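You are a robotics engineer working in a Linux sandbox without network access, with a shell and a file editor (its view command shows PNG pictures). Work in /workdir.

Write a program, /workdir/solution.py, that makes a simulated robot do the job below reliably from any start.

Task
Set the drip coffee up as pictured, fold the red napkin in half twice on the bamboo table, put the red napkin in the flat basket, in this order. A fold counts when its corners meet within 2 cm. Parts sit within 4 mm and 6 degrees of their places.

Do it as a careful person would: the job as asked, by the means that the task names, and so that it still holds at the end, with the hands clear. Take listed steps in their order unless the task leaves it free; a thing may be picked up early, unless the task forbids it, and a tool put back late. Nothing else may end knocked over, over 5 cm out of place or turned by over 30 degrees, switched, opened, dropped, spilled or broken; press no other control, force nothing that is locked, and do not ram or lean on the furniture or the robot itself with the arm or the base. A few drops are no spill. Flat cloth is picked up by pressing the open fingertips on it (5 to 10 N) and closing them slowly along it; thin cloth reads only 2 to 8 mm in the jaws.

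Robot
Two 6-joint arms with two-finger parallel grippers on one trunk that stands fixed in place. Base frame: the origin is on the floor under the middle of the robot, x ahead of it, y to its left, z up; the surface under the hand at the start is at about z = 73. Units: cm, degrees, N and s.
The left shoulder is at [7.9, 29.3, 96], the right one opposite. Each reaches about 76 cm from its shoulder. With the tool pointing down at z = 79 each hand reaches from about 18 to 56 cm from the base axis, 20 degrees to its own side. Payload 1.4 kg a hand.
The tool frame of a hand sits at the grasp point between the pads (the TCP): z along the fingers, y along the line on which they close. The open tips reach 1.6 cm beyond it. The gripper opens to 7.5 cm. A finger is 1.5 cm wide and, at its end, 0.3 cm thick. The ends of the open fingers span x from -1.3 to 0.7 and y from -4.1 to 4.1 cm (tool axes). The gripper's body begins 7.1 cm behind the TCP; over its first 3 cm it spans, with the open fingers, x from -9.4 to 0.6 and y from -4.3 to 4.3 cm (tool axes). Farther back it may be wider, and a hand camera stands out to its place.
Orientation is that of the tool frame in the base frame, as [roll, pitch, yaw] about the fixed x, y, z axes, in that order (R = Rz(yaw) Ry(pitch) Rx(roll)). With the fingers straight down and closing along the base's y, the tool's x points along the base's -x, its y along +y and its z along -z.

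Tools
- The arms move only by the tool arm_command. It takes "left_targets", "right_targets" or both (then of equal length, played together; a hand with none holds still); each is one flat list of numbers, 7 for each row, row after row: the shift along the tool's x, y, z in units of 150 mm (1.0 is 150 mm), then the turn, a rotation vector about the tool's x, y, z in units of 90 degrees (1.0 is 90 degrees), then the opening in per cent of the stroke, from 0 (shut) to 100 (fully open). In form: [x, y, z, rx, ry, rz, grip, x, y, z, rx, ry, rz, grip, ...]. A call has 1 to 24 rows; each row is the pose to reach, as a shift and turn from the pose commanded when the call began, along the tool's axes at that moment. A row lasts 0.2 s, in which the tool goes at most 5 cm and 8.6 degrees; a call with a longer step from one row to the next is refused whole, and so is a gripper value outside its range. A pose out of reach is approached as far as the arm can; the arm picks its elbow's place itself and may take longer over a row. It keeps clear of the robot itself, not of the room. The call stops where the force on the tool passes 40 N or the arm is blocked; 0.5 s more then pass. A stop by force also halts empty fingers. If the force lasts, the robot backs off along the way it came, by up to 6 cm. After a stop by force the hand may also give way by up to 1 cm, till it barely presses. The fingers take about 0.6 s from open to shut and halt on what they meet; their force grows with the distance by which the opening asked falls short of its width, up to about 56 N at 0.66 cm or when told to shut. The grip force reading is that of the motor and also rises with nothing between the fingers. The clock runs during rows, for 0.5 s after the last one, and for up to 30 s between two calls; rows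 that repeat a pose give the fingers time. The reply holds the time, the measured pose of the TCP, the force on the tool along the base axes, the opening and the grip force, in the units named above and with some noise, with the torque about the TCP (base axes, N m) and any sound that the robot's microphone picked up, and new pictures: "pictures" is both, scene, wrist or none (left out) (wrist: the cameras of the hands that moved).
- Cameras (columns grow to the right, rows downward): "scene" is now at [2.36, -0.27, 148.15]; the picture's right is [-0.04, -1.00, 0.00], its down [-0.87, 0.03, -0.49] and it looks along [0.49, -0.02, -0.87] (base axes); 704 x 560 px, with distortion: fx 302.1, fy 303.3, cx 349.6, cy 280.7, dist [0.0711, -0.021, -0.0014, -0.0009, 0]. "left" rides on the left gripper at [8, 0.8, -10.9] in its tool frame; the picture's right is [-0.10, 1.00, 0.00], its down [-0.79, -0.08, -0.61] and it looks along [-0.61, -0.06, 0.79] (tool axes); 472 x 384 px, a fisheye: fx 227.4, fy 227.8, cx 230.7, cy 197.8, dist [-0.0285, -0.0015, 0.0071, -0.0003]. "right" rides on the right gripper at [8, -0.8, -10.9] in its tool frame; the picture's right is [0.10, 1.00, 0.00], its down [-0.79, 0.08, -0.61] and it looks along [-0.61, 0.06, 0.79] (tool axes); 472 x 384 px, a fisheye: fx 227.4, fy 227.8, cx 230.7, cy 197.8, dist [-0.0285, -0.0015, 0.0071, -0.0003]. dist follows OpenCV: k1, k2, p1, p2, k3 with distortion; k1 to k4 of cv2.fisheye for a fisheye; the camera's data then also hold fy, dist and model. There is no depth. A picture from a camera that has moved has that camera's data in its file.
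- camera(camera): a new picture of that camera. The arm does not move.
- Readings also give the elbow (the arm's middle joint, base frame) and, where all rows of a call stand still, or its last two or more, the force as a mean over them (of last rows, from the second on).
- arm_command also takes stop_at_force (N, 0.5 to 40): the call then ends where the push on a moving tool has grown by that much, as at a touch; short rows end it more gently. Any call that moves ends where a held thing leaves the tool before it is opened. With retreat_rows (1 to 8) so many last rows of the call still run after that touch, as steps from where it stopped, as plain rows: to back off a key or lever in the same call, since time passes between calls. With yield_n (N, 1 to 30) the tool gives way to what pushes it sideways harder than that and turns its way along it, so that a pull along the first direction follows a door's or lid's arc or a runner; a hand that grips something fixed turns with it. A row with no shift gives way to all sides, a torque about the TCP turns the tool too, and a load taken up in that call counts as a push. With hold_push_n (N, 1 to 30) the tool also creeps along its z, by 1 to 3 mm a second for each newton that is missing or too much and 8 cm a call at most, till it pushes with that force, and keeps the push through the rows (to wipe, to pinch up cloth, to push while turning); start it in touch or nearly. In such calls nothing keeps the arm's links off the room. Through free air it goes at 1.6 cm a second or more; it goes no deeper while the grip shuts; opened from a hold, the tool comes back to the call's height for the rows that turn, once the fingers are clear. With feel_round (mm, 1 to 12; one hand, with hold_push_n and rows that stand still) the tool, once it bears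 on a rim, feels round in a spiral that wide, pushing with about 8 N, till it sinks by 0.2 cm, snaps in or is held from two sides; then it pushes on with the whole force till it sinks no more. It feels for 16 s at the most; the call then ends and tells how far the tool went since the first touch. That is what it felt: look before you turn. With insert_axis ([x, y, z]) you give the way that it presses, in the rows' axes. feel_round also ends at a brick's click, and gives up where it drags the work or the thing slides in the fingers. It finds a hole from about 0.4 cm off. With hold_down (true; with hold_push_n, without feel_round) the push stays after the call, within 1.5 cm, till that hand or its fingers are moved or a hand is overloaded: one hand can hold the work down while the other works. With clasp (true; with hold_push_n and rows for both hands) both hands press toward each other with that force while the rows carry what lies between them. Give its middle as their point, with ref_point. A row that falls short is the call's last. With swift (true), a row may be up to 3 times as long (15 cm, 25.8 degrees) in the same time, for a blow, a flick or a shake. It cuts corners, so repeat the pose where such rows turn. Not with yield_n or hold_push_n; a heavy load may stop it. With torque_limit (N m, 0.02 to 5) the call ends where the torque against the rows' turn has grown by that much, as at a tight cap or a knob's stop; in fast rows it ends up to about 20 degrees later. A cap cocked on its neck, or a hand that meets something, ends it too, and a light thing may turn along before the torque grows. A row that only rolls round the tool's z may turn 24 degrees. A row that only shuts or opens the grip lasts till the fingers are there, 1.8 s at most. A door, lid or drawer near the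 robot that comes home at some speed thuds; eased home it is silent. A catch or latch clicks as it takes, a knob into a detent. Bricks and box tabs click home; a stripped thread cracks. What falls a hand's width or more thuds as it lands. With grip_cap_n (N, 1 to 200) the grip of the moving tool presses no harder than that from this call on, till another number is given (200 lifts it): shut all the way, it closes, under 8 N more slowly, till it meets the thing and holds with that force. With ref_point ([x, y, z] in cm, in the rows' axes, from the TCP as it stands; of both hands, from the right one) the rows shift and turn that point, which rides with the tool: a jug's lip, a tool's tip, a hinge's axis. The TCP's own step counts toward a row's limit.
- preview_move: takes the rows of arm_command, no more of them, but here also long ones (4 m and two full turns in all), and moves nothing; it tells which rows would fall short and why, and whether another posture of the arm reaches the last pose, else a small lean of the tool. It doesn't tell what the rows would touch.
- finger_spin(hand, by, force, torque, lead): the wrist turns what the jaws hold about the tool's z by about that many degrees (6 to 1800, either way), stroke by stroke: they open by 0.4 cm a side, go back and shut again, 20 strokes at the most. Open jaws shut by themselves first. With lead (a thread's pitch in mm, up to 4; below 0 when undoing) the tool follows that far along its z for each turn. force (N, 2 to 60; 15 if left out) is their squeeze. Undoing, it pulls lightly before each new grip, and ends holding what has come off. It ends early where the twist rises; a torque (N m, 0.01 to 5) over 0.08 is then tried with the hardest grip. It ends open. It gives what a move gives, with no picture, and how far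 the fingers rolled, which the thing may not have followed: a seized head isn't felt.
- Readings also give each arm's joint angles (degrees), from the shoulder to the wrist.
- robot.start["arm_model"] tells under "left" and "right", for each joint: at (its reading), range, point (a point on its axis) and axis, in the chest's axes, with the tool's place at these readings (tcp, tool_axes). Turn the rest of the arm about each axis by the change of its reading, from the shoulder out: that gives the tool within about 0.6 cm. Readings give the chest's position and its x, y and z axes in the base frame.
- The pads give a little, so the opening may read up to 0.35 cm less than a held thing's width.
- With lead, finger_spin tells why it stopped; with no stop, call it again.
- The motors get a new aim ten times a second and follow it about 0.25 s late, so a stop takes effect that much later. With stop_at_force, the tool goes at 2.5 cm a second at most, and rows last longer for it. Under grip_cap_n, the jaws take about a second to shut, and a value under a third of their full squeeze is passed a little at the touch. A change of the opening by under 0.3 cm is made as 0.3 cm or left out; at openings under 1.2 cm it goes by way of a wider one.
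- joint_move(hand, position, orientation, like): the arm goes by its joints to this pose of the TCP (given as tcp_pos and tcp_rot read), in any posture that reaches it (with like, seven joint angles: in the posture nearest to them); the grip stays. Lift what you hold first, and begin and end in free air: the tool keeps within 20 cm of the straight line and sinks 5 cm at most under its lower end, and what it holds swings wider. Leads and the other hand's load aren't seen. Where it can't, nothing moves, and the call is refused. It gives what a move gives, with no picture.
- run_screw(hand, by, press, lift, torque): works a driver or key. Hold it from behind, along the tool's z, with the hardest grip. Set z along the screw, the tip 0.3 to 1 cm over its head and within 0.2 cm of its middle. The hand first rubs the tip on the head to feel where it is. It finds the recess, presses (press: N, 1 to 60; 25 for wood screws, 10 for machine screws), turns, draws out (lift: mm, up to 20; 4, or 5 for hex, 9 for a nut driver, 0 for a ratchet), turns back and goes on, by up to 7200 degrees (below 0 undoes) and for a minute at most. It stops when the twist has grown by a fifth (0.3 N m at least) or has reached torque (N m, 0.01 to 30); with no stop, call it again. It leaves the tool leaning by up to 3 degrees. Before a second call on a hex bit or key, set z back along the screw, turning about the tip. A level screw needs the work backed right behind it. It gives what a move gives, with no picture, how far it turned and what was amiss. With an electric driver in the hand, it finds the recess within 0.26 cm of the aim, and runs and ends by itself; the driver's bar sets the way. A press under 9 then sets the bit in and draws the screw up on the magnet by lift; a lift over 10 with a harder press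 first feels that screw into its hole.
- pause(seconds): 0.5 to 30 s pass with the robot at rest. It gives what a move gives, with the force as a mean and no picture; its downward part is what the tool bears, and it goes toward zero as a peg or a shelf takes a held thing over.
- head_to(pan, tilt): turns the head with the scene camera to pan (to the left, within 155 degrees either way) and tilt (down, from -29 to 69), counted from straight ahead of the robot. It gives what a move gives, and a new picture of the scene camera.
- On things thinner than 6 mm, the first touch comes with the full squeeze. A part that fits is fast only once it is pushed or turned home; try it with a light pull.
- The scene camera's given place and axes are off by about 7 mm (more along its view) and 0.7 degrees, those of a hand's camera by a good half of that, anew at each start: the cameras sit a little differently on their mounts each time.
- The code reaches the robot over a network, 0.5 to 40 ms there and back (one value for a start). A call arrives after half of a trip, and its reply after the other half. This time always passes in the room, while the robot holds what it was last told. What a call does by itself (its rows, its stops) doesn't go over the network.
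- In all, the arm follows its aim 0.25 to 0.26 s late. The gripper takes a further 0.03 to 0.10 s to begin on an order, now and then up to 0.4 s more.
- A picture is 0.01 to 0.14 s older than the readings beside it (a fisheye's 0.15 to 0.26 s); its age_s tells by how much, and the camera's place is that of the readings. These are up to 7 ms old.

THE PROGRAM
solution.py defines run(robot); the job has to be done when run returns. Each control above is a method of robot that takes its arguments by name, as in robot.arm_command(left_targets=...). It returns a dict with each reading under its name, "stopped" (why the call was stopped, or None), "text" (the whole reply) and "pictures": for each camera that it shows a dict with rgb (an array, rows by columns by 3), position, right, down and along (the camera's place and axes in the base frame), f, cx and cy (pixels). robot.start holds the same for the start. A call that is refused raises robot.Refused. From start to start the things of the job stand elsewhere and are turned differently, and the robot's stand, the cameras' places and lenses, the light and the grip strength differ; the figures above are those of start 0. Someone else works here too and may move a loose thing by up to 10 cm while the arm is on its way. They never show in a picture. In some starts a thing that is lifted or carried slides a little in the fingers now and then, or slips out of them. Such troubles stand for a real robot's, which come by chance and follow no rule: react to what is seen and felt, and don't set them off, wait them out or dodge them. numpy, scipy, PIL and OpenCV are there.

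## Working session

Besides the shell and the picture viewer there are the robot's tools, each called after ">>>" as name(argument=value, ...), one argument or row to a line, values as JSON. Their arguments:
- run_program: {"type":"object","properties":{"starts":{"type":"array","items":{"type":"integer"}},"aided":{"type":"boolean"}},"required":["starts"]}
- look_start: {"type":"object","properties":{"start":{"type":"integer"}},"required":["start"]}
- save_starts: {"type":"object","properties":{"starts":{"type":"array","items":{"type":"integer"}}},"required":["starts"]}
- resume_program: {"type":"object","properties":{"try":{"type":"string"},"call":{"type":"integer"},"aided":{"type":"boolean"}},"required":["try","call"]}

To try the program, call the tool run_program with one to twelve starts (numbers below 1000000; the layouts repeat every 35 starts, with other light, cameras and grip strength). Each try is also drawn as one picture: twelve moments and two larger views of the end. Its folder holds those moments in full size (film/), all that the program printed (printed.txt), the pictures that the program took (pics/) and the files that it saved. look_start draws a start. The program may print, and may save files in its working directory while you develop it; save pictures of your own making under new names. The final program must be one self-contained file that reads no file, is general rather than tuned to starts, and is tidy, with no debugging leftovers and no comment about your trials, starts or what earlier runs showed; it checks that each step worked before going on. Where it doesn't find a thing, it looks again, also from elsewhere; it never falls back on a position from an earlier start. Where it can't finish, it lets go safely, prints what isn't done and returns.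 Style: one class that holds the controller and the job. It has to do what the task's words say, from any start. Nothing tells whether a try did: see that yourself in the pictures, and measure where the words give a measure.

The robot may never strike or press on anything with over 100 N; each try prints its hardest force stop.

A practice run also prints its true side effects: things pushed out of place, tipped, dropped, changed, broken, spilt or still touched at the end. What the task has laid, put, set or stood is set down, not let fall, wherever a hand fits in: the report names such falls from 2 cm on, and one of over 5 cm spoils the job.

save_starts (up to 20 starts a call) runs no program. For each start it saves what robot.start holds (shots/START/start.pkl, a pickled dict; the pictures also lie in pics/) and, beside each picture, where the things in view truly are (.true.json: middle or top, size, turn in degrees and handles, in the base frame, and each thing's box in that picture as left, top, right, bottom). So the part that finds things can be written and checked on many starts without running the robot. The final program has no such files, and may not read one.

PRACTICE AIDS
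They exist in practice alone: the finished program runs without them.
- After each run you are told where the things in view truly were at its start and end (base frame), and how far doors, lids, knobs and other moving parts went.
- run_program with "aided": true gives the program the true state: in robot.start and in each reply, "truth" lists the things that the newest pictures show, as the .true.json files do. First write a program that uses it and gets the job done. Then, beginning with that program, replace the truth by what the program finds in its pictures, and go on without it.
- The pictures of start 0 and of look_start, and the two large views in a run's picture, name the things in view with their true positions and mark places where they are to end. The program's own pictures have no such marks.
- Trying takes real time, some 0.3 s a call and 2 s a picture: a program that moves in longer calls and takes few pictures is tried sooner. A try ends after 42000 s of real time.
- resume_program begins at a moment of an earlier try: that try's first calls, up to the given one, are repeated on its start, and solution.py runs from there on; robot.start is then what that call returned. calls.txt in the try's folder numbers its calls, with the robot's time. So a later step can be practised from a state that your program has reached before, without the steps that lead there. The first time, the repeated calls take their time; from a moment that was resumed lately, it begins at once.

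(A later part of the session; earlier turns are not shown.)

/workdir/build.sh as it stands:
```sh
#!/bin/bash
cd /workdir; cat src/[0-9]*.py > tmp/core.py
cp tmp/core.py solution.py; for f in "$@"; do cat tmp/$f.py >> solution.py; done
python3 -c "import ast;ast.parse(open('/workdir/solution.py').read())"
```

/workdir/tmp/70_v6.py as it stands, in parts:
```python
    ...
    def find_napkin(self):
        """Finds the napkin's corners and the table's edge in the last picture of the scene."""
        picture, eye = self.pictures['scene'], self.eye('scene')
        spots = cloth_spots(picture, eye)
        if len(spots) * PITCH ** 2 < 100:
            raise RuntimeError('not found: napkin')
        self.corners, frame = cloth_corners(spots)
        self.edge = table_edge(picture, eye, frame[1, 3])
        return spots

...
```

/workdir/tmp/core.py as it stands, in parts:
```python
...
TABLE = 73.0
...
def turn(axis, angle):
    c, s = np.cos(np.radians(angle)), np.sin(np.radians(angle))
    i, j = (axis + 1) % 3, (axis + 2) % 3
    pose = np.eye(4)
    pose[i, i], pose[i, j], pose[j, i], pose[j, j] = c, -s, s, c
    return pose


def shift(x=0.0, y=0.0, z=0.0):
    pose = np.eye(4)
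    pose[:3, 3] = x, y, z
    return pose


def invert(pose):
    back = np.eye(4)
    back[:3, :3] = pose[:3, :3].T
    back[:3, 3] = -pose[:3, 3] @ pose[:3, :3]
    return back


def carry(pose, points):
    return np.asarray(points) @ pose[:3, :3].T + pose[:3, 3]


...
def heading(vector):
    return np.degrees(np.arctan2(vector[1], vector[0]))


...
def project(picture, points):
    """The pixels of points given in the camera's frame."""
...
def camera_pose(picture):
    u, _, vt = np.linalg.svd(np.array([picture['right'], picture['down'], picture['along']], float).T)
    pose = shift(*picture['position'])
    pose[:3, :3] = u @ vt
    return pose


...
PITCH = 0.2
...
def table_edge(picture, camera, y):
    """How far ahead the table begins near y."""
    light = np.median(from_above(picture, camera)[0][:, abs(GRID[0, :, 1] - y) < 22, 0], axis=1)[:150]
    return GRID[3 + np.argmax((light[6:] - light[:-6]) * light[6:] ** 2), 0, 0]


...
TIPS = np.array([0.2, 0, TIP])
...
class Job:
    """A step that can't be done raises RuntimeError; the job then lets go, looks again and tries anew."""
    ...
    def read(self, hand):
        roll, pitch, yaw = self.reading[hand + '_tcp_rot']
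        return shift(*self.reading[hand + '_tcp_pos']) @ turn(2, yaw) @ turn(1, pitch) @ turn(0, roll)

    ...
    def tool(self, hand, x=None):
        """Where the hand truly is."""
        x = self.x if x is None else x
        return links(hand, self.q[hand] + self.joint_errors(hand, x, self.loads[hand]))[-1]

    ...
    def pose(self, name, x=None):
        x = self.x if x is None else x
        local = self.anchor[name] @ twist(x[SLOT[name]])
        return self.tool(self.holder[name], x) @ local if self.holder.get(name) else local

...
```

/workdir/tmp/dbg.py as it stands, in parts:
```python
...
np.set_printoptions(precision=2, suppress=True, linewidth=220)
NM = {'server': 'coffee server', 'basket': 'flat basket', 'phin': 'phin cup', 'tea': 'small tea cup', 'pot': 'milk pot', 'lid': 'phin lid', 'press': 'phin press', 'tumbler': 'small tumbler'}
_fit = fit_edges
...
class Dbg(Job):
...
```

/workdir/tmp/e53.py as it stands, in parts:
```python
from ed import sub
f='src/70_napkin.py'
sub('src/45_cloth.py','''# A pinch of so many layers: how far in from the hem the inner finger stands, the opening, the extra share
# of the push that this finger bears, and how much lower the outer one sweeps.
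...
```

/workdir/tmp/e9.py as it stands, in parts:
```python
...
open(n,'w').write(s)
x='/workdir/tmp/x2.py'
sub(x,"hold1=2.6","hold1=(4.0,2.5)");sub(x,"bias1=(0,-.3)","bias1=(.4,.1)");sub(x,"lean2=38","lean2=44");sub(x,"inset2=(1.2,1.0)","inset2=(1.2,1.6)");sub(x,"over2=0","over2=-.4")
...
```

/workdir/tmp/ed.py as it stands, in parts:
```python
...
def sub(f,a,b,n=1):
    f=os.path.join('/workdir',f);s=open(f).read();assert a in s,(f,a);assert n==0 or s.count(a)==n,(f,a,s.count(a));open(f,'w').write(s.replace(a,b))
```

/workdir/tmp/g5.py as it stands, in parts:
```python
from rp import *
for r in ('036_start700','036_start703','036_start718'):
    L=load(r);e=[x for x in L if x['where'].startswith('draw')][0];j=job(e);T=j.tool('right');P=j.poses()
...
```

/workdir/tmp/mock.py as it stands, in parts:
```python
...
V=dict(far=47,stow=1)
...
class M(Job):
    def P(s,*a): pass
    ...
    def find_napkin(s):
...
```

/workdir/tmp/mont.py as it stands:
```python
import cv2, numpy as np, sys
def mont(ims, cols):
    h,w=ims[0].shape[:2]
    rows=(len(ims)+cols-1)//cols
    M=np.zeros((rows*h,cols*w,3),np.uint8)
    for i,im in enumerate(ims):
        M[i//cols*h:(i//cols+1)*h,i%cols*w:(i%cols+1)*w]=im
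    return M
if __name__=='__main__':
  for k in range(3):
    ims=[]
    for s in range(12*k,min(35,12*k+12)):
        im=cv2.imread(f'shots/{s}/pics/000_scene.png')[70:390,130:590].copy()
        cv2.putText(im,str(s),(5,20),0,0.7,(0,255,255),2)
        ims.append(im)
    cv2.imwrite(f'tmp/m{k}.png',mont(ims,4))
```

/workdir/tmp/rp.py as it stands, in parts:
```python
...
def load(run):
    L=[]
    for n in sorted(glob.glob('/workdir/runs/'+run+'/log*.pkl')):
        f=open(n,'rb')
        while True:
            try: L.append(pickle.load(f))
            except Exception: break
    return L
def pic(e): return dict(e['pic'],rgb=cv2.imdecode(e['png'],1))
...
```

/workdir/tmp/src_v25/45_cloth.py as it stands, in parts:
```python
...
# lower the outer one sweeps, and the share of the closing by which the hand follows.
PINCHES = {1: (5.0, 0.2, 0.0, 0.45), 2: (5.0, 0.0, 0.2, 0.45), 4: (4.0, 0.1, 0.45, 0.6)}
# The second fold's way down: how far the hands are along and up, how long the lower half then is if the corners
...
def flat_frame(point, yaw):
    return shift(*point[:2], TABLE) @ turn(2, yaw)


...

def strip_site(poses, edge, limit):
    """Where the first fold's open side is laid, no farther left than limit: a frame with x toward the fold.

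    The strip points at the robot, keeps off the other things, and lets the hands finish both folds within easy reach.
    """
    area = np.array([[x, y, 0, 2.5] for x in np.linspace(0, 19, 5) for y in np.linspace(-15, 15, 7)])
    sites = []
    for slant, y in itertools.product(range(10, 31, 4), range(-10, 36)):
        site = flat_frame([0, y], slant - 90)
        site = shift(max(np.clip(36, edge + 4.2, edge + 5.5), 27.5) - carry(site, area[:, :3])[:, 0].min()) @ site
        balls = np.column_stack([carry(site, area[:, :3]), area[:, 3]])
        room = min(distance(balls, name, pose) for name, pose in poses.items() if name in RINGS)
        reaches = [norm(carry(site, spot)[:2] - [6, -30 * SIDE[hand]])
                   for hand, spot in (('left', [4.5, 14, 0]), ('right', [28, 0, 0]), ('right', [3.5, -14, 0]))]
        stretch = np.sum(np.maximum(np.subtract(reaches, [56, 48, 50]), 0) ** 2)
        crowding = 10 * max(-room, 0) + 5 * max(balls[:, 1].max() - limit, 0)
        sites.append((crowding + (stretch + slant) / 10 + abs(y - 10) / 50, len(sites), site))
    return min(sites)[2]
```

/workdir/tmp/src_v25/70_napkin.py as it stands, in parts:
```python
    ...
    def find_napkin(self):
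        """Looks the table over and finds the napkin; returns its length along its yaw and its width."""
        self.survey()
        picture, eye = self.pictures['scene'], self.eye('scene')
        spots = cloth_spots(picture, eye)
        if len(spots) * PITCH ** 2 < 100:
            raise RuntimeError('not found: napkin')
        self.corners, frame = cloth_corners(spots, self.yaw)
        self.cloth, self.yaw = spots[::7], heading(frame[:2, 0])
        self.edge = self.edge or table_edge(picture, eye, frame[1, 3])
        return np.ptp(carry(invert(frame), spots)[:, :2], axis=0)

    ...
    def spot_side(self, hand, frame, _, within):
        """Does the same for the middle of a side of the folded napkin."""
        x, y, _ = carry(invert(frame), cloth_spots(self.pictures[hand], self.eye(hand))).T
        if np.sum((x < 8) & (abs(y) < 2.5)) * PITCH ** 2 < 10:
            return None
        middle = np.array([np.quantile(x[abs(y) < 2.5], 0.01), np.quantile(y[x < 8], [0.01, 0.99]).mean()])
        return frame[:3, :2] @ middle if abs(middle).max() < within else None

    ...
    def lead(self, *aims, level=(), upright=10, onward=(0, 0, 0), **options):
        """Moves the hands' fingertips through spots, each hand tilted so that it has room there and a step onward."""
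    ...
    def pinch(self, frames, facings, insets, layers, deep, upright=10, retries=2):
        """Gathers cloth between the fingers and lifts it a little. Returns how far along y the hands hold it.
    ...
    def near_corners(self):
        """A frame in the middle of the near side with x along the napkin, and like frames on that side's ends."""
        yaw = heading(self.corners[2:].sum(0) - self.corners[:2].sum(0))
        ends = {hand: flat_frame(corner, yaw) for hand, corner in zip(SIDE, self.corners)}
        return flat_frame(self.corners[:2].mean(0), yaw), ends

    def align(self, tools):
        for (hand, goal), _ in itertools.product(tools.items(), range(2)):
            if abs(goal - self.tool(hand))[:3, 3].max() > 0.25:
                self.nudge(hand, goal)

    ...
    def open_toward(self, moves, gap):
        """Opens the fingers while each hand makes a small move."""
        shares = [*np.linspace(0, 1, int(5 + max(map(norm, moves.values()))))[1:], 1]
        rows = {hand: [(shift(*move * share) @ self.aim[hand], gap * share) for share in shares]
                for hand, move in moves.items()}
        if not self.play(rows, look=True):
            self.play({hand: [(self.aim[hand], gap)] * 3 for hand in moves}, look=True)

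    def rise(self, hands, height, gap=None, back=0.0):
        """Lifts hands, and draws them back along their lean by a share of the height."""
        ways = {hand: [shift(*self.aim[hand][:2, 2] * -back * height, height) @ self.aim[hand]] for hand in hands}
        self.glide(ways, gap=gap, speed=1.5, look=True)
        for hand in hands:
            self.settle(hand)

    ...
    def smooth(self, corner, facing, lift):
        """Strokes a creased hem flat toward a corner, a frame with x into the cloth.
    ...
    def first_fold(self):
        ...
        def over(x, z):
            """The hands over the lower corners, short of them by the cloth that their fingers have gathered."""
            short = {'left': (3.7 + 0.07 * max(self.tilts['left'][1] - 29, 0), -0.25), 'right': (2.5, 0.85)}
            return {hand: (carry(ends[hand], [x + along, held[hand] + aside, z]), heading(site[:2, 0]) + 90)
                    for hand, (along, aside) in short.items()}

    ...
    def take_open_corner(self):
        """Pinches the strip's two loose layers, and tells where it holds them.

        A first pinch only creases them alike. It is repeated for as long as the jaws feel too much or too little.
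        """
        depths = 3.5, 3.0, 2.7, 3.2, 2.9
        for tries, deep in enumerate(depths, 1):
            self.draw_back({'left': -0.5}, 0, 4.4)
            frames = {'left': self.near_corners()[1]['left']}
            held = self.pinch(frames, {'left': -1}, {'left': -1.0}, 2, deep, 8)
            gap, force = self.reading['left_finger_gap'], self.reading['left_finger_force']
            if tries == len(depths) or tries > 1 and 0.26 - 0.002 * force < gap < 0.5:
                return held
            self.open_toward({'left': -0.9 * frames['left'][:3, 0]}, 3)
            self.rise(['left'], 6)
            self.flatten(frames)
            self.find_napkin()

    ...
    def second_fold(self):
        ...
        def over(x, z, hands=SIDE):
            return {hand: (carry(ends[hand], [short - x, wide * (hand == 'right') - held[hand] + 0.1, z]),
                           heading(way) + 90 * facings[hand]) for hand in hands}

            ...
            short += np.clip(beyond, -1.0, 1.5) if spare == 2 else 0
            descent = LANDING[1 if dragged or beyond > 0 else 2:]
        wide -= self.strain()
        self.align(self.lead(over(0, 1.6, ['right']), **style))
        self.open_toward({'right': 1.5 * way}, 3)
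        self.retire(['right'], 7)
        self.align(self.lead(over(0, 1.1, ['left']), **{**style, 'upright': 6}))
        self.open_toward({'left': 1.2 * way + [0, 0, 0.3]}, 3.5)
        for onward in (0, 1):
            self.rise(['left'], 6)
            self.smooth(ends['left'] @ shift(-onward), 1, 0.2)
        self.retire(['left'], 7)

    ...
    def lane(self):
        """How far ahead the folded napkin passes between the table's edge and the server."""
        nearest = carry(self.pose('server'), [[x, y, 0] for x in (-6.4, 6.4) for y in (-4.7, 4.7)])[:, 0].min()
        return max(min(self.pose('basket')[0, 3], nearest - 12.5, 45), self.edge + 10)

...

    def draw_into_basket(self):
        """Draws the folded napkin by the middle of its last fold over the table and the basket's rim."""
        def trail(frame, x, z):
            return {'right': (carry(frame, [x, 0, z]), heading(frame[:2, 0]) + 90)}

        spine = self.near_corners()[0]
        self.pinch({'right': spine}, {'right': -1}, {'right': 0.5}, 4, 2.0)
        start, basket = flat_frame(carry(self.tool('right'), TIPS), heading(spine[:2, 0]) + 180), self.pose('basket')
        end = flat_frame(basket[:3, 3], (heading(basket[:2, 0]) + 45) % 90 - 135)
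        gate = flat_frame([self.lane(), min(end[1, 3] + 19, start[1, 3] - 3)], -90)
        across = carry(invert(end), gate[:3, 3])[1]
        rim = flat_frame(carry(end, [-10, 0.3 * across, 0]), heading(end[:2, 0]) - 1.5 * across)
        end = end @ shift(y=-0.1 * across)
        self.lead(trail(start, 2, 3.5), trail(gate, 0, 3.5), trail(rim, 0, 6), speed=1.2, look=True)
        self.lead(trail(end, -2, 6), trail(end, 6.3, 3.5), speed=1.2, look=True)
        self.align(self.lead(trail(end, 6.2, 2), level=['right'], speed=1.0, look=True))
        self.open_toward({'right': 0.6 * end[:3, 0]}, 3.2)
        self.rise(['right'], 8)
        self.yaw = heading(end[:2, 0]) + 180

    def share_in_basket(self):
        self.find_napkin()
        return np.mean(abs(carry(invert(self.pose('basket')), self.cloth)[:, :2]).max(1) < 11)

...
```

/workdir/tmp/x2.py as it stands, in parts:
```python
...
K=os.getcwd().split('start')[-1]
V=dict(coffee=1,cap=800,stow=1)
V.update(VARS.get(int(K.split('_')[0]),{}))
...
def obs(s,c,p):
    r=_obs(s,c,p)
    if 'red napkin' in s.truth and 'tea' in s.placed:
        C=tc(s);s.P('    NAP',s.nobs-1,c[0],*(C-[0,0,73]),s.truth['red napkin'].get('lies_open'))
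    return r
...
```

```bash
cd /workdir; cat tmp/ed.py; cat tmp/mock.py; python3 - <<'E'
import sys;sys.path.insert(0,'tmp')
from ed import sub
f='src/70_napkin.py'
sub(f,"self.edge = self.edge or table_edge(picture, eye, frame[1, 3])","self.edge = table_edge(picture, eye, frame[1, 3])")
sub(f,"""        for onward in (0, 1):
            self.rise(['left'], 6)
            self.smooth(ends['left'] @ shift(-onward), 1, 0.2)
""","""        self.rise(['left'], 6)
        self.smooth(ends['left'], 1, 0.2)
""")
sub(f,"max(self.tilts['left'][1] - 29, 0), -0.25), 'right': (2.5, 0.85)}","max(self.tilts['left'][1] - 29, 0), -0.05), 'right': (2.5, V['rs'])}")
sub(f,"- held[hand] + 0.1, z]),","- held[hand] + 0.25, z]),")
sub(f,"x[abs(y) < 2.5], 0.01)","x[abs(y - V['inset']) < 2], 0.01)")
sub(f,"(x < 8) & (abs(y) < 2.5)) * PITCH ** 2 < 10","(x < 8) & (abs(y - V['inset']) < 2)) * PITCH ** 2 < 7")
s=open(f).read();a=s.index("    def draw_into_basket");b=s.index("    def share_in_basket")
s=s[:a]+'''    def draw_into_basket(self):
        """Draws the folded napkin by its last fold over the table and the basket's rim."""
        spine, inset = self.near_corners()[0], V['inset']
        self.pinch({'right': spine}, {'right': -1}, {'right': inset}, 4, V['deep'])
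        start, basket = flat_frame(carry(self.tool('right'), TIPS), heading(spine[:2, 0]) + 180), self.pose('basket')
        end = flat_frame(basket[:3, 3], (heading(basket[:2, 0]) + 45) % 90 - 135)
        gate = np.array([self.lane() - inset / 2, min(end[1, 3] + 19, start[1, 3] - 4), TABLE])
        rim = carry(end, [-10, 0.3 * carry(invert(end), gate)[1] + inset, 0])
        askew, ahead, yaws = heading([7, inset]), np.hypot(8.2 - V['deep'], inset), [heading(end[:2, 0])]
        for _ in range(4):
            goal = end[:3, 3] + ahead * turn(2, yaws[-1])[:3, 0]
            path = [start[:3, 3], carry(start, [2, 0, 0]), gate, rim, (rim + goal) / 2, goal, goal]
            yaws = trailing(path, heading(start[:2, 0]) - askew)
        aims = [{'right': (spot + [0, 0, z], yaw + askew + 90)}
                for spot, yaw, z in zip(path[1:], yaws, (3.5, 3.5, 6, 6, 3.5, 2))]
        self.lead(*aims[:3], speed=1.2, look=True)
        self.lead(*aims[3:5], speed=1.2, look=True)
        self.align(self.lead(aims[5], level=['right'], speed=1.0, look=True))
        self.open_toward({'right': 0.6 * turn(2, yaws[-1] + askew)[:3, 0]}, 3.2)
        self.rise(['right'], 8)
        self.yaw = yaws[-1] + askew + 180

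'''+s[b:]
open(f,'w').write(s)
f='src/45_cloth.py'
sub(f,"4: (4.0, 0.1, 0.45, 0.6)}","4: (4.4, 0.1, 0.45, 0.48)}")
sub(f,"def strip_site(",'''def trailing(path, yaw):
    """Which way the folded napkin trails at each further spot of a path along which it is drawn."""
    tail, yaws = path[0] - 13 * turn(2, yaw)[:3, 0], []
    for start, end in zip(path, path[1:]):
        for spot in np.linspace(start, end, 12):
            tail = spot + 13 * (tail - spot) / norm(tail - spot)
        yaws.append(heading(end - tail))
    return yaws


def strip_site(''')
E
grep -n "self.edge" src/*.py | cut -c1-150
```

```text
import os
def sub(f,a,b,n=1):
    f=os.path.join('/workdir',f);s=open(f).read();assert a in s,(f,a);assert n==0 or s.count(a)==n,(f,a,s.count(a));open(f,'w').write(s.replace(a,b))
# kinematic dry run of the napkin steps on layouts: worst joint leeway, hand-hand room, clearance
import sys,traceback
from plan2 import *
import core,re
V=dict(far=47,stow=1)
def rpy(T):
    R=T[:3,:3];return [np.degrees(np.arctan2(R[2,1],R[2,2])),np.degrees(-np.arcsin(R[2,0])),np.degrees(np.arctan2(R[1,0],R[0,0]))]
class Fake:
    Refused=KeyError
    def __init__(s,P):
        s.P=P;s.T={h:tool_pose([22,-41*SIDE[h],100],-20*SIDE[h]) for h in SIDE};s.g={h:7.5 for h in SIDE};s.t=0;s.w={};s.start=s.rep();s.n=0
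    def rep(s):
        r={'stopped':None,'text':'','clock':s.t,'pictures':{h:dict(position=[0,0,0],right=[1,0,0],down=[0,1,0],along=[0,0,1]) for h in (*SIDE,'scene')}}
        for h in SIDE: r.update({h+'_tcp_pos':s.T[h][:3,3],h+'_tcp_rot':rpy(s.T[h]),h+'_finger_gap':max(s.g[h],.2),h+'_joint angles':[0]*7,h+'_finger_force':40,h+'_force':[0,0,0],h+'_moment':[0,0,0]})
        return r
    def arm_command(s,left_targets=None,right_targets=None,**o):
        R={h:np.reshape(t,(-1,7)) for h,t in (('left',left_targets),('right',right_targets)) if t};T0=dict(s.T);s.n+=1
        w='>'.join(f.name for f in traceback.extract_stack() if f.name in Job.__dict__ and f.name not in('play','glide','go'))
        for i in range(len(next(iter(R.values())))):
            s.t+=.2
            for h,r in R.items():
                T=T0[h]@twist(r[i,:6]*np.repeat([15,90],3));d=untwist(invert(s.T[h])@T)
                if 'hold_push_n' not in o: assert norm(d[:3])<5 and norm(d[3:])<8.6,(w,d)
                if 'hold_push_n' in o: T=T@shift(z=max(carry(T,TIPS)[2]-73.1,0)/-T[2,2])
                s.T[h]=T;s.g[h]=r[i,6]*.075
                if V.get('vv') and h=='right' and 'second_fold>re' in w: print(w,carry(T,TIPS),np.array(rpy(T)),'%.1f %.1f'%(clearance([T],s.g[h],s.P,('table','basket')),room_between(s.T)),min(s.P,key=lambda n:clearance([T],s.g[h],{n:s.P[n]})))
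                m=s.w.setdefault(w.split('>')[0],{})
                for k,v in ((h[0]+'lee',leeway(h,T)),(h[0]+'clr',clearance([T],s.g[h],s.P,('table','basket'))),('room',room_between(s.T))):
                    if v<m.get(k,(99,))[0]: m[k]=(v,w.split('>',1)[-1])
        return s.rep()
    def joint_move(s,**k): return s.rep()
    def head_to(s,**k): return s.rep()
class M(Job):
    def P(s,*a): pass
    def observe(s,*a): return set(FOUND)
    def spot_corner(s,h,f,*a): return np.zeros(3)
    spot_side=spot_corner
    def lever(s,*a): return 0
    left_behind=lever
    def find_napkin(s):
        s.survey()
        if any(f.name=='take_open_corner' for f in traceback.extract_stack()): return
        s.k=getattr(s,'k',-1)+1
        if s.k in(1,2) :
            F=s.last[0];B=carry(F,[7,15,0])[0]-max(V['far'],s.edge+18)
            C=carry(F,[[0,15,0],[0,-15,0],[15,-15,0],[15,15,0]] if s.k==1 else [[0,15-B,0],[0,-B,0],[15,-B,0],[15,15-B,0]])
            s.corners=cloth_corners(C,s.yaw)[0]
        s.cloth=s.corners
        return np.array([15,15])
    def swivel(s,a,b):
        Job.swivel(s,a,b);s.corners=carry(b@invert(a),s.corners);s.yaw=heading(b[:2,0]);s.note_+=' sw%s'%b[:2,3]
    def share_in_basket(s): s.find_napkin();s.q_=getattr(s,'q_',-1)+1;return s.q_
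    def gauge(s,*a): return True
    def shortfall(s,*a): return 0
    def draw_back(s,f,w,r):
        Job.draw_back(s,f,w,r)
        if w: s.last=strip_site(s.poses(),s.edge,s.corners[:,1].max()),0
    def fit_open_napkin(s): s.put('napkin',flat_frame(s.corners.mean(0),0),[0]*6)
    def say(s,t,hands): s.note_=getattr(s,'note_','')+' '+t+str([s.tilts[h].round() for h in hands]).replace(' ','').replace('.','')
    def track(s,f,d,side,*a):
        if side<0: s.say('a',SIDE)
        Job.track(s,f,d,side,*a)
    def press(s,f,*a): Job.press(s,f,*a);s.say('p',f);s.at=carry(s.tool(list(f)[0]),TIPS)
    def touch(s,aims,*a): Job.touch(s,aims,*a);s.say('t',aims)
    def open_toward(s,hands,*a):
        s.say('',hands);Job.open_toward(s,hands,*a)
        if s.k>=2: s.corners=s.corners+(carry(s.tool(list(hands)[0]),TIPS)-s.at)*[1,1,0]
def dry(k,steps=None,v=False):
    P,C,edge=world(k);f=Fake(P);j=M(f);j.x[:]=0;j.missed=set();j.corners=C;j.edge=edge
    for n in FOUND: j.put(n,P[n],[0]*6)
    j.fixtures['card']=P['card'];out=''
    for st in steps or ('first_fold','second_fold','stow')[:2+V['stow']]:
        try: j.find_napkin();getattr(j,st)()
        except Exception: traceback.print_exc();break
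        st=st;out+=' | '+st[:5]+' '+' '.join('%s %.1f %s'%(k,*x) for k,x in f.w.get(st,{}).items() if x[0]<(2 if 'lee' in k else .3))
        if v and st[0]=='f': out+=' at %s th%.0f'%(j.last[0][:2,3],heading(j.last[0][:2,1]))
    print(k,'t%.0f n%d'%(f.t,f.n),out,j.note_.replace('array','').replace('(','').replace(')',''),flush=True)
if __name__=='__main__':
    for a in sys.argv[1:]:
        if '=' in a: exec('V[%r]=%s'%tuple(a.split('=',1)))
        elif a.endswith('.py'): exec(open(a).read())
        else: dry(int(a),v=True)
src/50_class.py:39:        self.cloth = self.corners = self.edge = self.origin = None
src/50_class.py:225:                if score > FOUND[name] * strictness and middle[0] > (self.edge or 0) - 3 and all(
src/60_coffee.py:130:        foot, hand, lean, yaw_up, yaw_down = plan_aside(name, self.poses(), self.cloth, self.edge)
src/70_napkin.py:13:        self.edge = table_edge(picture, eye, frame[1, 3])
src/70_napkin.py:254:        way = start[:3, 0] * (max(self.edge + room, 27) - self.corners[:2, 0].min())
src/70_napkin.py:277:        facings, site = {'left': 1, 'right': 1}, strip_site(self.poses(), self.edge, self.corners[:, 1].max())
src/70_napkin.py:361:        back = max(self.corners[2:, 0].mean() - max(47, self.edge + 18), 0)
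src/70_napkin.py:423:        return max(min(self.pose('basket')[0, 3], nearest - 12.5, 45), self.edge + 10)
```

```bash
cd /workdir; python3 - <<'E'
import sys;sys.path.insert(0,'tmp')
from ed import sub
sub('tmp/x2.py',"V=dict(coffee=1,cap=800,stow=1)","V=dict(coffee=1,cap=800,stow=1,rs=1.05,inset=.5,deep=2.0)")
sub('tmp/mock.py',"V=dict(far=47,stow=1)","V=core.V=dict(far=47,stow=1,rs=1.05,inset=.5,deep=2.0)")
open('tmp/x2.py','a').write('''def _fn(s):
    r=Job.find_napkin(s);s.P('@ found obs',s.nobs-1,'yaw %.0f edge %.1f'%(s.yaw,s.edge),r,'mid',s.cloth.mean(0)[:2],'in basket',carry(invert(s.pose('basket')),s.cloth.mean(0))[:2],'%.0f'%heading(s.pose('basket')[:2,0]));return r
Dbg.find_napkin=_fn
''')
E
./build.sh; cd tmp; (python3 mock.py inset=5.2 deep=2.7 8 16 3 | sed 's/.*| stow/stow/; s/ p\[.*sw/ sw/' &  python3 mock.py inset=-3.8 deep=2.2 8 16 3 | sed 's/.*| stow/stow/; s/ p\[.*sw/ sw/'; wait)
```

```text
stow   sw[33. -5.] p[[-1,13,0]] [[-0,10,0]]
stow   sw[45.  0.] p[[-0,10,0]] [[-3,24,-0]]
stow   sw[43. -2.] p[[-1,13,0]] [[0,14,-0]]
stow   sw[33. -5.] p[[1,-4,0]] [[-0,10,0]]
stow rlee 0.2 draw_into_basket>rise  sw[45.  0.] p[[-0,10,0]] [[-21,29,-0]]
stow rlee 0.9 draw_into_basket>rise  sw[43. -2.] p[[-0,10,0]] [[-1,13,-0]]
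```

```bash
cd /workdir/tmp; cat seq.py | head -30; cat rp.py | head -40; cat > k1.py <<'E'
from seq import *
import glob
ims=[]
for r,name in (('053_start1236','small tumbler'),('053_start1238','small tea cup'),('048_start1058','small tumbler'),('048_start1070','milk pot'),('036_start718','small tumbler'),('035_start667','milk pot'),('014_start44','phin cup')):
    try: L=load(r)
    except Exception as e: print(r,e);continue
    T=open('/workdir/runs/%s/out.txt'%r).read();k=T.index('slipped');import re
    last=int(re.findall(r'obs(\d+)',T[:k])[-1])
    E=[e for e in L if e['i']>last and e['cam']=='scene']
    if not E: print(r,'no scene');continue
    for e in E[:3]: print(r,e['i'],{k:v for k,v in e['state']['truth'][name].items() if k not in('name','box')})
    e=E[0];t=e['state']['truth'][name];b=t.get('box') or [300,200,340,240]
    p=pic(e);cx,cy=project(p,carry(invert(camera_pose(p)),[t['centre']]))[0].astype(int)
    im=cv2.resize(p['rgb'][max(cy-50,0):cy+50,cx-60:cx+60,::-1],(360,300),interpolation=cv2.INTER_CUBIC);cv2.putText(im,r,(3,14),0,.5,(0,255,255),2);ims.append(im)
cv2.imwrite('a.png',mont(ims,4))
E
python3 k1.py 2>&1 | cut -c1-260
```

```text
# seq.py RUN [tags]: napkin offsets (relative to corner 3, packet frame) at the end of each phase
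from rp import *
def phases(L):
    S=[];last=''
    for e in L:
        t=e['state']['truth'].get('red napkin');w=e['where']
        if not t or t['lies_open']>.9: continue
        if 'survey' in w: tag={'first_fold':'F1','second_fold':'F2','square_up':'SQ','swivel':'SW','draw_into_basket':'END'}.get(last)
        else:
            last=next((n for n in('first_fold','second_fold','square_up','swivel','draw_into_basket') if n in w),last);tag=None
            if last=='second_fold': tag='opn'+e['cam'][0] if w.endswith('open_toward') else 'pre' if w.endswith('smooth>touch') else 'pin'+e['cam'][0] if w.endswith('pinch>rise') else None
            elif last=='square_up': tag='sqp' if w.endswith('pinch>rise') else 'sqo' if w.endswith('square_up>rise') or w.endswith('open_toward') else None
            elif last=='draw_into_basket': tag='cap' if w.endswith('pinch>rise') else 'cal' if w.endswith('basket>lead') else None
        if not tag: continue
        if S and S[-1][0]==tag: S.pop()
        S.append((tag,e))
    return S
def offsets(e):
    t=e['state']['truth']['red napkin'];C=np.array(t['own_corners']);one=norm(C[0]-C[1])>20
    a=heading(C[3]-C[2]) if one else heading(C.mean(0)-t['centre'])-45;R=turn(2,a)[:3,:3]
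    return one,a,(C-C[3])@R,t
if __name__=='__main__':
  for d in sorted(glob.glob('/workdir/runs/'+sys.argv[1]+'*')):
    L=load(d.split('/')[-1]);o=open(d+'/out.txt').read();k=d.split('start')[-1];print(k,o.split('\n')[0][:70],[l[3:50] for l in o.split('\n') if l[:2]=='>>'][:8])
    for tag,e in phases(L):
        if len(sys.argv)>2 and tag not in sys.argv[2:]: continue
        one,a,C,t=offsets(e);f=lambda v:'%4.1f,%4.1f,%4.1f'%tuple(v)
        if one: print('   %-4s#%d a%3.0f 0-3 %s | 1-2 %s'%(tag,e['i'],a,f(C[0]),f(C[1]-C[2])))
        else: print('   %-4s#%d a%3.0f c0 %s | c1 %s | c2 %s MAX %.1f xy %.1f'%(tag,e['i'],a,f(C[0]),f(C[1]),f(C[2]),norm(C[:,None]-C,axis=2).max(),norm(C[:,None,:2]-C[:,:2],axis=2).max()))
import pickle,cv2,numpy as np,sys,glob,copy
sys.path.insert(0,'/workdir/tmp')
import core as c
from core import *
from mont import mont
from shapefit import drawfit,NM
np.set_printoptions(precision=2,suppress=True,linewidth=170)
def load(run):
    L=[]
    for n in sorted(glob.glob('/workdir/runs/'+run+'/log*.pkl')):
        f=open(n,'rb')
        while True:
            try: L.append(pickle.load(f))
            except Exception: break
    return L
def pic(e): return dict(e['pic'],rgb=cv2.imdecode(e['png'],1))
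def job(e):
    j=Job.__new__(Job);j.__dict__.update(copy.deepcopy(e['state']));j.pictures={};return j
def show(j,cam,sc=2,names=None):
    p=j.pictures[cam];P={n:j.pose(n) for n in j.anchor}
    return drawfit(p,p['rgb'],j.eye(cam),P,sc,names)
def crop(j,cam,name,im,sc,half=110,z=3):
    u=project(j.pictures[cam],carry(invert(j.eye(cam))@j.pose(name),[0,0,z]))
    x,y=int(u[0]*sc),int(u[1]*sc);h=int(half*sc)
    im=cv2.copyMakeBorder(im,h,h,h,h,0);return im[max(y,0):max(y,0)+2*h,max(x,0):max(x,0)+2*h]
if __name__=='__main__':
    L=load(sys.argv[1]);name=sys.argv[2];ims=[];sc=float(sys.argv[3]);half=int(sys.argv[4])
    for a in sys.argv[5:]:
        raw=a.endswith('r');e=L[int(a.rstrip('r'))];j=job(e);j.observe(e['cam'],pic(e))
        im=show(j,e['cam'],sc,['basket'] if raw else None)
        if raw: im=cv2.resize(pic(e)['rgb'][...,::-1],None,fx=sc,fy=sc,interpolation=cv2.INTER_CUBIC)
        if name!='all': im=crop(j,e['cam'],name,im,sc,half)
        im=np.ascontiguousarray(im);cv2.putText(im,a,(5,20),0,.7,(0,255,255),2);ims.append(im)
    cv2.imwrite('/workdir/tmp/a.png',mont(ims,max(1,min(len(ims),1400//ims[0].shape[1]))))
053_start1236 6 {'centre': [49.8, 5.1, 75.6], 'size': [5.6, 5.6, 7.8], 'yaw': -53.0, 'tilt': 87, 'foot_top_z': [71.5, 79.8]}
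053_start1236 7 {'centre': [49.8, 5.1, 75.6], 'size': [5.6, 5.6, 7.8], 'yaw': -53.0, 'tilt': 87, 'foot_top_z': [71.5, 79.8]}
053_start1236 8 {'centre': [49.8, 5.1, 75.6], 'size': [5.6, 5.6, 7.8], 'yaw': -53.0, 'tilt': 87, 'foot_top_z': [71.5, 79.8]}
053_start1238 108 {'centre': [40.5, -4.7, 75.1], 'size': [4.7, 4.6, 4.2], 'yaw': -175.0, 'tilt': 180, 'foot_top_z': [73.0, 77.2]}
053_start1238 109 {'centre': [40.5, -4.7, 75.1], 'size': [4.7, 4.6, 4.2], 'yaw': -175.0, 'tilt': 180, 'foot_top_z': [73.0, 77.2]}
053_start1238 110 {'centre': [40.5, -4.7, 75.1], 'size': [4.7, 4.6, 4.2], 'yaw': -175.0, 'tilt': 180, 'foot_top_z': [73.0, 77.2]}
048_start1058 no scene
048_start1070 no scene
036_start718 no scene
035_start667 60 {'centre': [39.5, -17.2, 75.1], 'size': [4.2, 4.1, 4.6], 'yaw': -87.0, 'tilt': 89, 'foot_top_z': [72.2, 77.9]}
035_start667 62 {'centre': [39.5, -17.2, 75.1], 'size': [4.2, 4.1, 4.6], 'yaw': -87.0, 'tilt': 89, 'foot_top_z': [72.2, 77.9]}
035_start667 64 {'centre': [39.5, -17.2, 75.1], 'size': [4.2, 4.1, 4.6], 'yaw': -87.0, 'tilt': 89, 'foot_top_z': [72.2, 77.9]}
014_start44 18 {'centre': [41.7, -29.8, 76.2], 'size': [7.3, 7.3, 6.1], 'yaw': 171.0, 'tilt': 99, 'foot_top_z': [70.7, 81.8]}
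014_start44 20 {'centre': [41.7, -29.8, 76.2], 'size': [7.3, 7.3, 6.1], 'yaw': 171.0, 'tilt': 99, 'foot_top_z': [70.7, 81.8]}
014_start44 21 {'centre': [41.7, -29.8, 76.2], 'size': [7.3, 7.3, 6.1], 'yaw': 171.0, 'tilt': 99, 'foot_top_z': [70.7, 81.8]}
```

View /workdir/tmp/a.png

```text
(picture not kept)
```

```bash
cd /workdir; cat src/30_vision.py
```

```text
# ---------------------------------------------------------------- finding edges in a picture

def project(picture, points):
    """The pixels of points given in the camera's frame."""
    x, y, z = np.moveaxis(points, -1, 0)
    k = picture['dist']
    if picture['model'] == 'fisheye':
        r = np.hypot(x, y) + 1e-9
        angle = np.arctan2(r, z)
        a = np.minimum(angle, 1.3) ** 2
        scale = angle * (1 + a * (k[0] + a * (k[1] + a * (k[2] + a * k[3])))) / r
        u, v = x * scale, y * scale
    else:
        x, y = x / np.maximum(z, 1), y / np.maximum(z, 1)
        a = np.minimum(x * x + y * y, 3)
        scale = 1 + a * (k[0] + a * (k[1] + a * k[4]))
        u = x * scale + 2 * k[2] * x * y + k[3] * (a + 2 * x * x)
        v = y * scale + 2 * k[3] * x * y + k[2] * (a + 2 * y * y)
    return np.stack([u * picture['f'] + picture['cx'], v * picture['fy'] + picture['cy']], -1)


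def camera_pose(picture):
    u, _, vt = np.linalg.svd(np.array([picture['right'], picture['down'], picture['along']], float).T)
    pose = shift(*picture['position'])
    pose[:3, :3] = u @ vt
    return pose


def colour_planes(rgb):
    """Brightness, blueness and redness, all free of the exposure. Overexposed wood is restored from its blue."""
    smooth = cv2.GaussianBlur(np.asarray(rgb, np.float32), (0, 0), 0.8)
    burnt = np.clip((smooth[..., :2] - 240) / 10, 0, 1) * np.clip((232 - smooth[..., 2:]) / 12, 0, 1)
    smooth[..., :2] += burnt * np.maximum(smooth[..., 2:] * [1.47, 1.34] - smooth[..., :2], 0)
    grey = smooth.mean(2)
    red, green, blue = np.moveaxis(np.log(smooth + 12), 2, 0)
    light = max(float(np.percentile(grey, 85)), 60.0)
    return np.dstack([grey / light, blue - (red + green) / 2, red - green])


def sample(image, pixels):
    pixels = np.asarray(pixels, np.float32)
    rows = pixels.reshape(-1, pixels.shape[-2], 2)
    parts = [cv2.remap(image, rows[i:i + 30000], None, cv2.INTER_LINEAR) for i in range(0, len(rows), 30000)]
    return np.concatenate(parts).reshape(pixels.shape[:-1] + image.shape[2:])


def edge_rows(points, along, outward, look):
    """Edge points, one a row: place, tangent, outward direction and look."""
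    parts = [np.broadcast_to(part, (len(points), np.shape(part)[-1])) for part in (points, along, outward, look)]
    return np.hstack(parts)


def ring_edges(eye, look, half, radius, height, x=0, y=0, long=0, wide=0):
    count = int(np.clip(14 * radius, 10, 36)) // 4 * 4 if long == 0 else 12
    angles = (np.arange(count) + 0.5) * 2 * np.pi / count
    outward = np.column_stack([np.cos(angles), np.sin(angles), np.zeros(count)])
    points = radius * outward + np.sign(outward) * [long, wide, 0]
    if long:
        run = np.linspace(-1, 1, 13)
        for side in np.array([[1, 0, 0], [0, 1, 0], [-1, 0, 0], [0, -1, 0]]):
            straight = (side + np.outer(run, side[[1, 0, 2]])) * [long, wide, 0] + radius * side
            points, outward = np.vstack([points, straight]), np.vstack([outward, np.tile(side, (len(run), 1))])
    points = points + [x, y, height]
    sight = (eye - points) / norm(eye - points, axis=1)[:, None]
    facing = (sight * outward).sum(1)
    lowest, highest = SLOPES.get(look, (0.12, 1))
    shows = (facing * half >= 0.25 * (look in (GROOVE, SKYLINE))) & (sight[:, 2] > lowest) & (sight[:, 2] <= highest)
    return edge_rows(points, np.cross([0, 0, 1], outward), outward, look)[shows]


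def wall_edges(eye, look, r0, z0, r1, z1):
    slope = (r1 - r0) / (z1 - z0)
    cosine = (r0 + slope * (eye[2] - z0)) / max(norm(eye[:2]), 1e-6)
    if cosine > 0.6:
        return np.zeros((0, 14))
    share = np.linspace(0, 1, int(2 * (z1 - z0)) + 1)[:, None]
    rows = []
    for side in (1, -1):
        outward = turn(2, heading(eye) + side * np.degrees(np.arccos(max(cosine, -1))))[:3, 0]
        bottom, top = r0 * outward + [0, 0, z0], r1 * outward + [0, 0, z1]
        rows.append(edge_rows(bottom + share * (top - bottom), (top - bottom) / (z1 - z0), outward, look))
    return np.vstack(rows)


def hem_edges():
    rows = []
    for start, end, bows in zip(CORNERS, np.roll(CORNERS, -1, 0), BOWS):
        outward = np.cross(end - start, [0, 0, 1]) / norm(end - start)
        line = np.linspace(start, end, len(bows) + 2) + np.outer([0, *bows, 0], outward)
        rows.append(edge_rows((line[:-1] + line[1:]) / 2, np.diff(line, axis=0), outward, PINK))
    return np.vstack(rows)


def thing_edges(name, eye):
    """The edges of a thing that face an eye, all in the thing's frame."""
    if name == 'napkin':
        return hem_edges()
    return np.vstack([ring_edges(eye, *ring) for ring in RINGS[name]]
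                     + [wall_edges(eye, *wall) for wall in WALLS.get(name, [])])


def finger_edges(gap):
    rows = []
    for side, (line, outward) in itertools.product((1, -1), ((FINGER_BACK, 1), (FINGER_FACE, -1))):
        line = (line + [0, gap / 2, 0]) * [1, side, 1]
        steps = np.diff(line, axis=0)
        for share in (0.25, 0.75):
            rows.append(edge_rows(line[:-1] + share * steps, steps, [0, side * outward, 0], DARK))
    return np.vstack(rows)


def behind(points, eye, radius, bottom, top):
    """Whether an upright cylinder at the origin hides the points from the eye."""
    ray = eye - points
    rise = np.where(abs(ray[:, 2]) < 1e-6, 1e-6, ray[:, 2])
    first, last = np.sort([(bottom - points[:, 2]) / rise, (top - points[:, 2]) / rise], axis=0)
    first, last = np.maximum(first, 0), np.minimum(last, 1)
    nearest = np.clip(-(points[:, :2] * ray[:, :2]).sum(1) / ((ray[:, :2] ** 2).sum(1) + 1e-9), first, last)
    return (last > first) & (norm(points[:, :2] + nearest[:, None] * ray[:, :2], axis=1) < radius)


def unhidden_edges(name, poses, eye):
    """The edges of a thing that no part hides from the eye. The tumbler hides nothing of itself."""
    edges = thing_edges(name, carry(invert(poses[name]), eye))
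    if name in SEATS and 'server' in poses:
        points = carry(invert(poses['server']) @ poses[name], edges[:, :3])
        edges = edges[(points[:, 2] > RING_TOP + 0.1) | (norm(points[:, :2] - SEATS[name][:2], axis=1) > 3.2)]
    for other in BODIES.keys() & poses.keys() - {'tumbler'}.intersection([name]):
        there = invert(poses[other])
        points, grow = carry(there @ poses[name], edges[:, :3]), (-0.2 if other == name else 0.25)
        hidden = [behind(points, carry(there, eye), r + grow, z0 - grow, z1 + grow) for r, z0, z1 in BODIES[other]
                  if z1 - z0 + 2 * grow > 0]
        edges = edges[~np.any(hidden + [np.zeros(len(edges), bool)], axis=0)]
    return edges


def hand_mask(picture, tool, gap):
    """Ones where a hand camera sees past its own hand; tool is the hand's pose in the camera's frame."""
    mask = np.zeros(picture['planes'].shape[:2], np.uint8)
    cv2.circle(mask, (round(picture['cx']), round(picture['cy'])), 228, 1, -1)
    finger = np.vstack([[[0.5, 0, TIP], [0.5, 0.3, TIP]], FINGER_BACK, [[0.6, 2.6, -5.7], [-8, 0.3, -6]],
                        FINGER_FACE[::-1]]) + [0, gap / 2, 0]
    palm = [[0.6, y, -5.3] for y in range(-6, 7)] + [[4, 7, -9], [6, 3, -11], [6, -3, -11], [4, -7, -9]]
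    for outline in (finger, finger * [1, -1, 1], palm):
        cv2.fillPoly(mask, [np.round(project(picture, carry(tool, outline))).astype(np.int32)], 0)
    mask[round(picture['cy']) + 75:] = 0
    return cv2.erode(mask, np.ones((7, 7), np.uint8)).astype(np.float32)


def in_picture(picture, pose, edges):
    """The edges' pixels, their outward normals in the picture and their half widths in pixels."""
    points = carry(pose, edges[:, :3])
    pixels = project(picture, points)
    along, outward = (project(picture, points + 0.02 * edges[:, i:i + 3] @ pose[:3, :3].T) - pixels for i in (3, 6))
    normals = along[:, ::-1] * [1, -1] / (norm(along, axis=1)[:, None] + 1e-12)
    normals *= np.where((normals * outward).sum(1) < 0, -1, 1)[:, None]
    least = np.where(edges[:, 9] == RIDGE, 1.8, 1.1)
    return pixels, normals, np.maximum(edges[:, 13] * picture['f'] / norm(points, axis=1), least)


def strength(picture, edges, pixels, reach):
    """How much the picture looks like the edges at these pixels, when read at reach to both sides."""
    kind, weights = edges[:, 9], edges[:, 10:13].astype(np.float32)
    inner, middle, outer = (sample(picture['planes'], pixels + k * reach) * weights for k in (-1, 0, 1))
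    step, ridge = (outer - inner).sum(-1), (2 * middle - inner - outer).sum(-1)
    contrast = norm(outer - inner, axis=-1) - 0.04
    return np.choose(kind.astype(int), [step, ridge, contrast, np.maximum(step, 0.6 * contrast)])


def match(picture, pose, edges, offsets, blur=1.0):
    """How well the edges match, from 0 to 1, for each of many offsets in the camera's frame."""
    _, normals, widths = in_picture(picture, pose, edges)
    pixels = project(picture, (carry(pose, edges[:, :3]) + offsets[:, None]).astype(np.float32))
    value = strength(picture, edges, pixels, normals * np.maximum(widths, blur)[:, None])
    return (np.clip(value / 0.3, -0.5, 1) * sample(picture['clear'], pixels)).mean(1)


def best_offset(picture, pose, edges, spread):
    """The offset of the best match among those that the pose's covariance allows."""
    middle = carry(pose, edges[:, :3].mean(0))
    lever = np.hstack([pose[:3, :3], pose[:3, :3] @ np.cross(edges[:, :3].mean(0), np.eye(3)) * np.pi / 180])
    spread = lever @ spread @ lever.T + 0.05 ** 2 * np.eye(3)
    optics = derive(lambda point: project(picture, point), middle, range(3))[1]
    flat = optics @ spread @ optics.T
    variances, axes = np.linalg.eigh(flat)
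    limits = np.minimum(3.5 * np.sqrt(variances) + 1, 70)
    grid = np.array(list(itertools.product(*(np.arange(-(k // 1.3), k // 1.3 + 1) * 1.3 for k in limits))))
    offsets = grid @ (spread @ optics.T @ np.linalg.solve(flat, axes)).T
    score = match(picture, pose, edges, offsets, 1.5) - 0.008 * (grid ** 2 / (variances + 1)).sum(1)
    return offsets[np.argmax(score)]


def nearest_edges(picture, pose, edges, span):
    """For each edge point: where the picture shows it, its normal and whether it was found."""
    pixels, normals, widths = in_picture(picture, pose, edges)
    steps = np.arange(-span, span + 0.01, 0.5)
    value = strength(picture, edges, pixels + steps[:, None, None] * normals, normals * widths[:, None])
    best = np.clip(np.argmax(value * np.exp(-0.5 * (steps[:, None] / span) ** 2), 0), 1, len(steps) - 2)
    before, peak, after = (value[best + k, np.arange(len(edges))] for k in (-1, 0, 1))
    offset = 0.5 * (before - after) / np.minimum(before - 2 * peak + after, -1e-6)
    found = (peak > 0.07) & (abs(offset) < 1.5) & (sample(picture['clear'], pixels) > 0.9)
    return pixels + (steps[best] + 0.5 * np.clip(offset, -1.5, 1.5))[:, None] * normals, normals, found


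def fit_edges(picture, pose, spread, edges_at):
    """Fits a thing's pose in the camera's frame, from a guess with covariance spread.

    Returns the pose, the share of its edges that were found, and the picture's evidence as a
    matrix and a vector whose difference for a twist of that pose is a standard normal error.
    """
    guess = pose
    pose = shift(*best_offset(picture, pose, edges_at(pose), spread)) @ pose
    for span in (5, 4, 3, 2, 2):
        edges = edges_at(pose)
        if len(edges) < 6:
            return pose, 0.0, None
        pixels, normals, found = nearest_edges(picture, pose, edges, span)
        zoom = picture['f'] / norm(carry(pose, edges[:, :3]), axis=1)
        noise = np.hypot(0.25, np.clip(0.3 * edges[:, 13], 0.025, 0.04) * zoom)
        for _ in range(2):
            miss, slope = derive(
                lambda v: ((project(picture, carry(pose @ twist(v), edges[:, :3])) - pixels) * normals).sum(1),
                np.zeros(6), range(6))
            weight = found / (1 + (miss / (noise * span * 0.6)) ** 2) / noise / np.sqrt(max(found.sum() / 14, 1))
            matrix, vector = slope * weight[:, None], -miss * weight
            back = untwist(invert(pose) @ guess)
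            gain = np.linalg.solve(np.eye(6) + spread @ matrix.T @ matrix, spread @ matrix.T)
            step = back + gain @ (vector - matrix @ back)
            pose, vector, miss = pose @ twist(step), vector - matrix @ step, miss + slope @ step
    basis, matrix = np.linalg.qr(matrix)
    return pose, np.mean(found & (abs(miss) < 2.5 * noise)), (matrix, basis.T @ vector)
```

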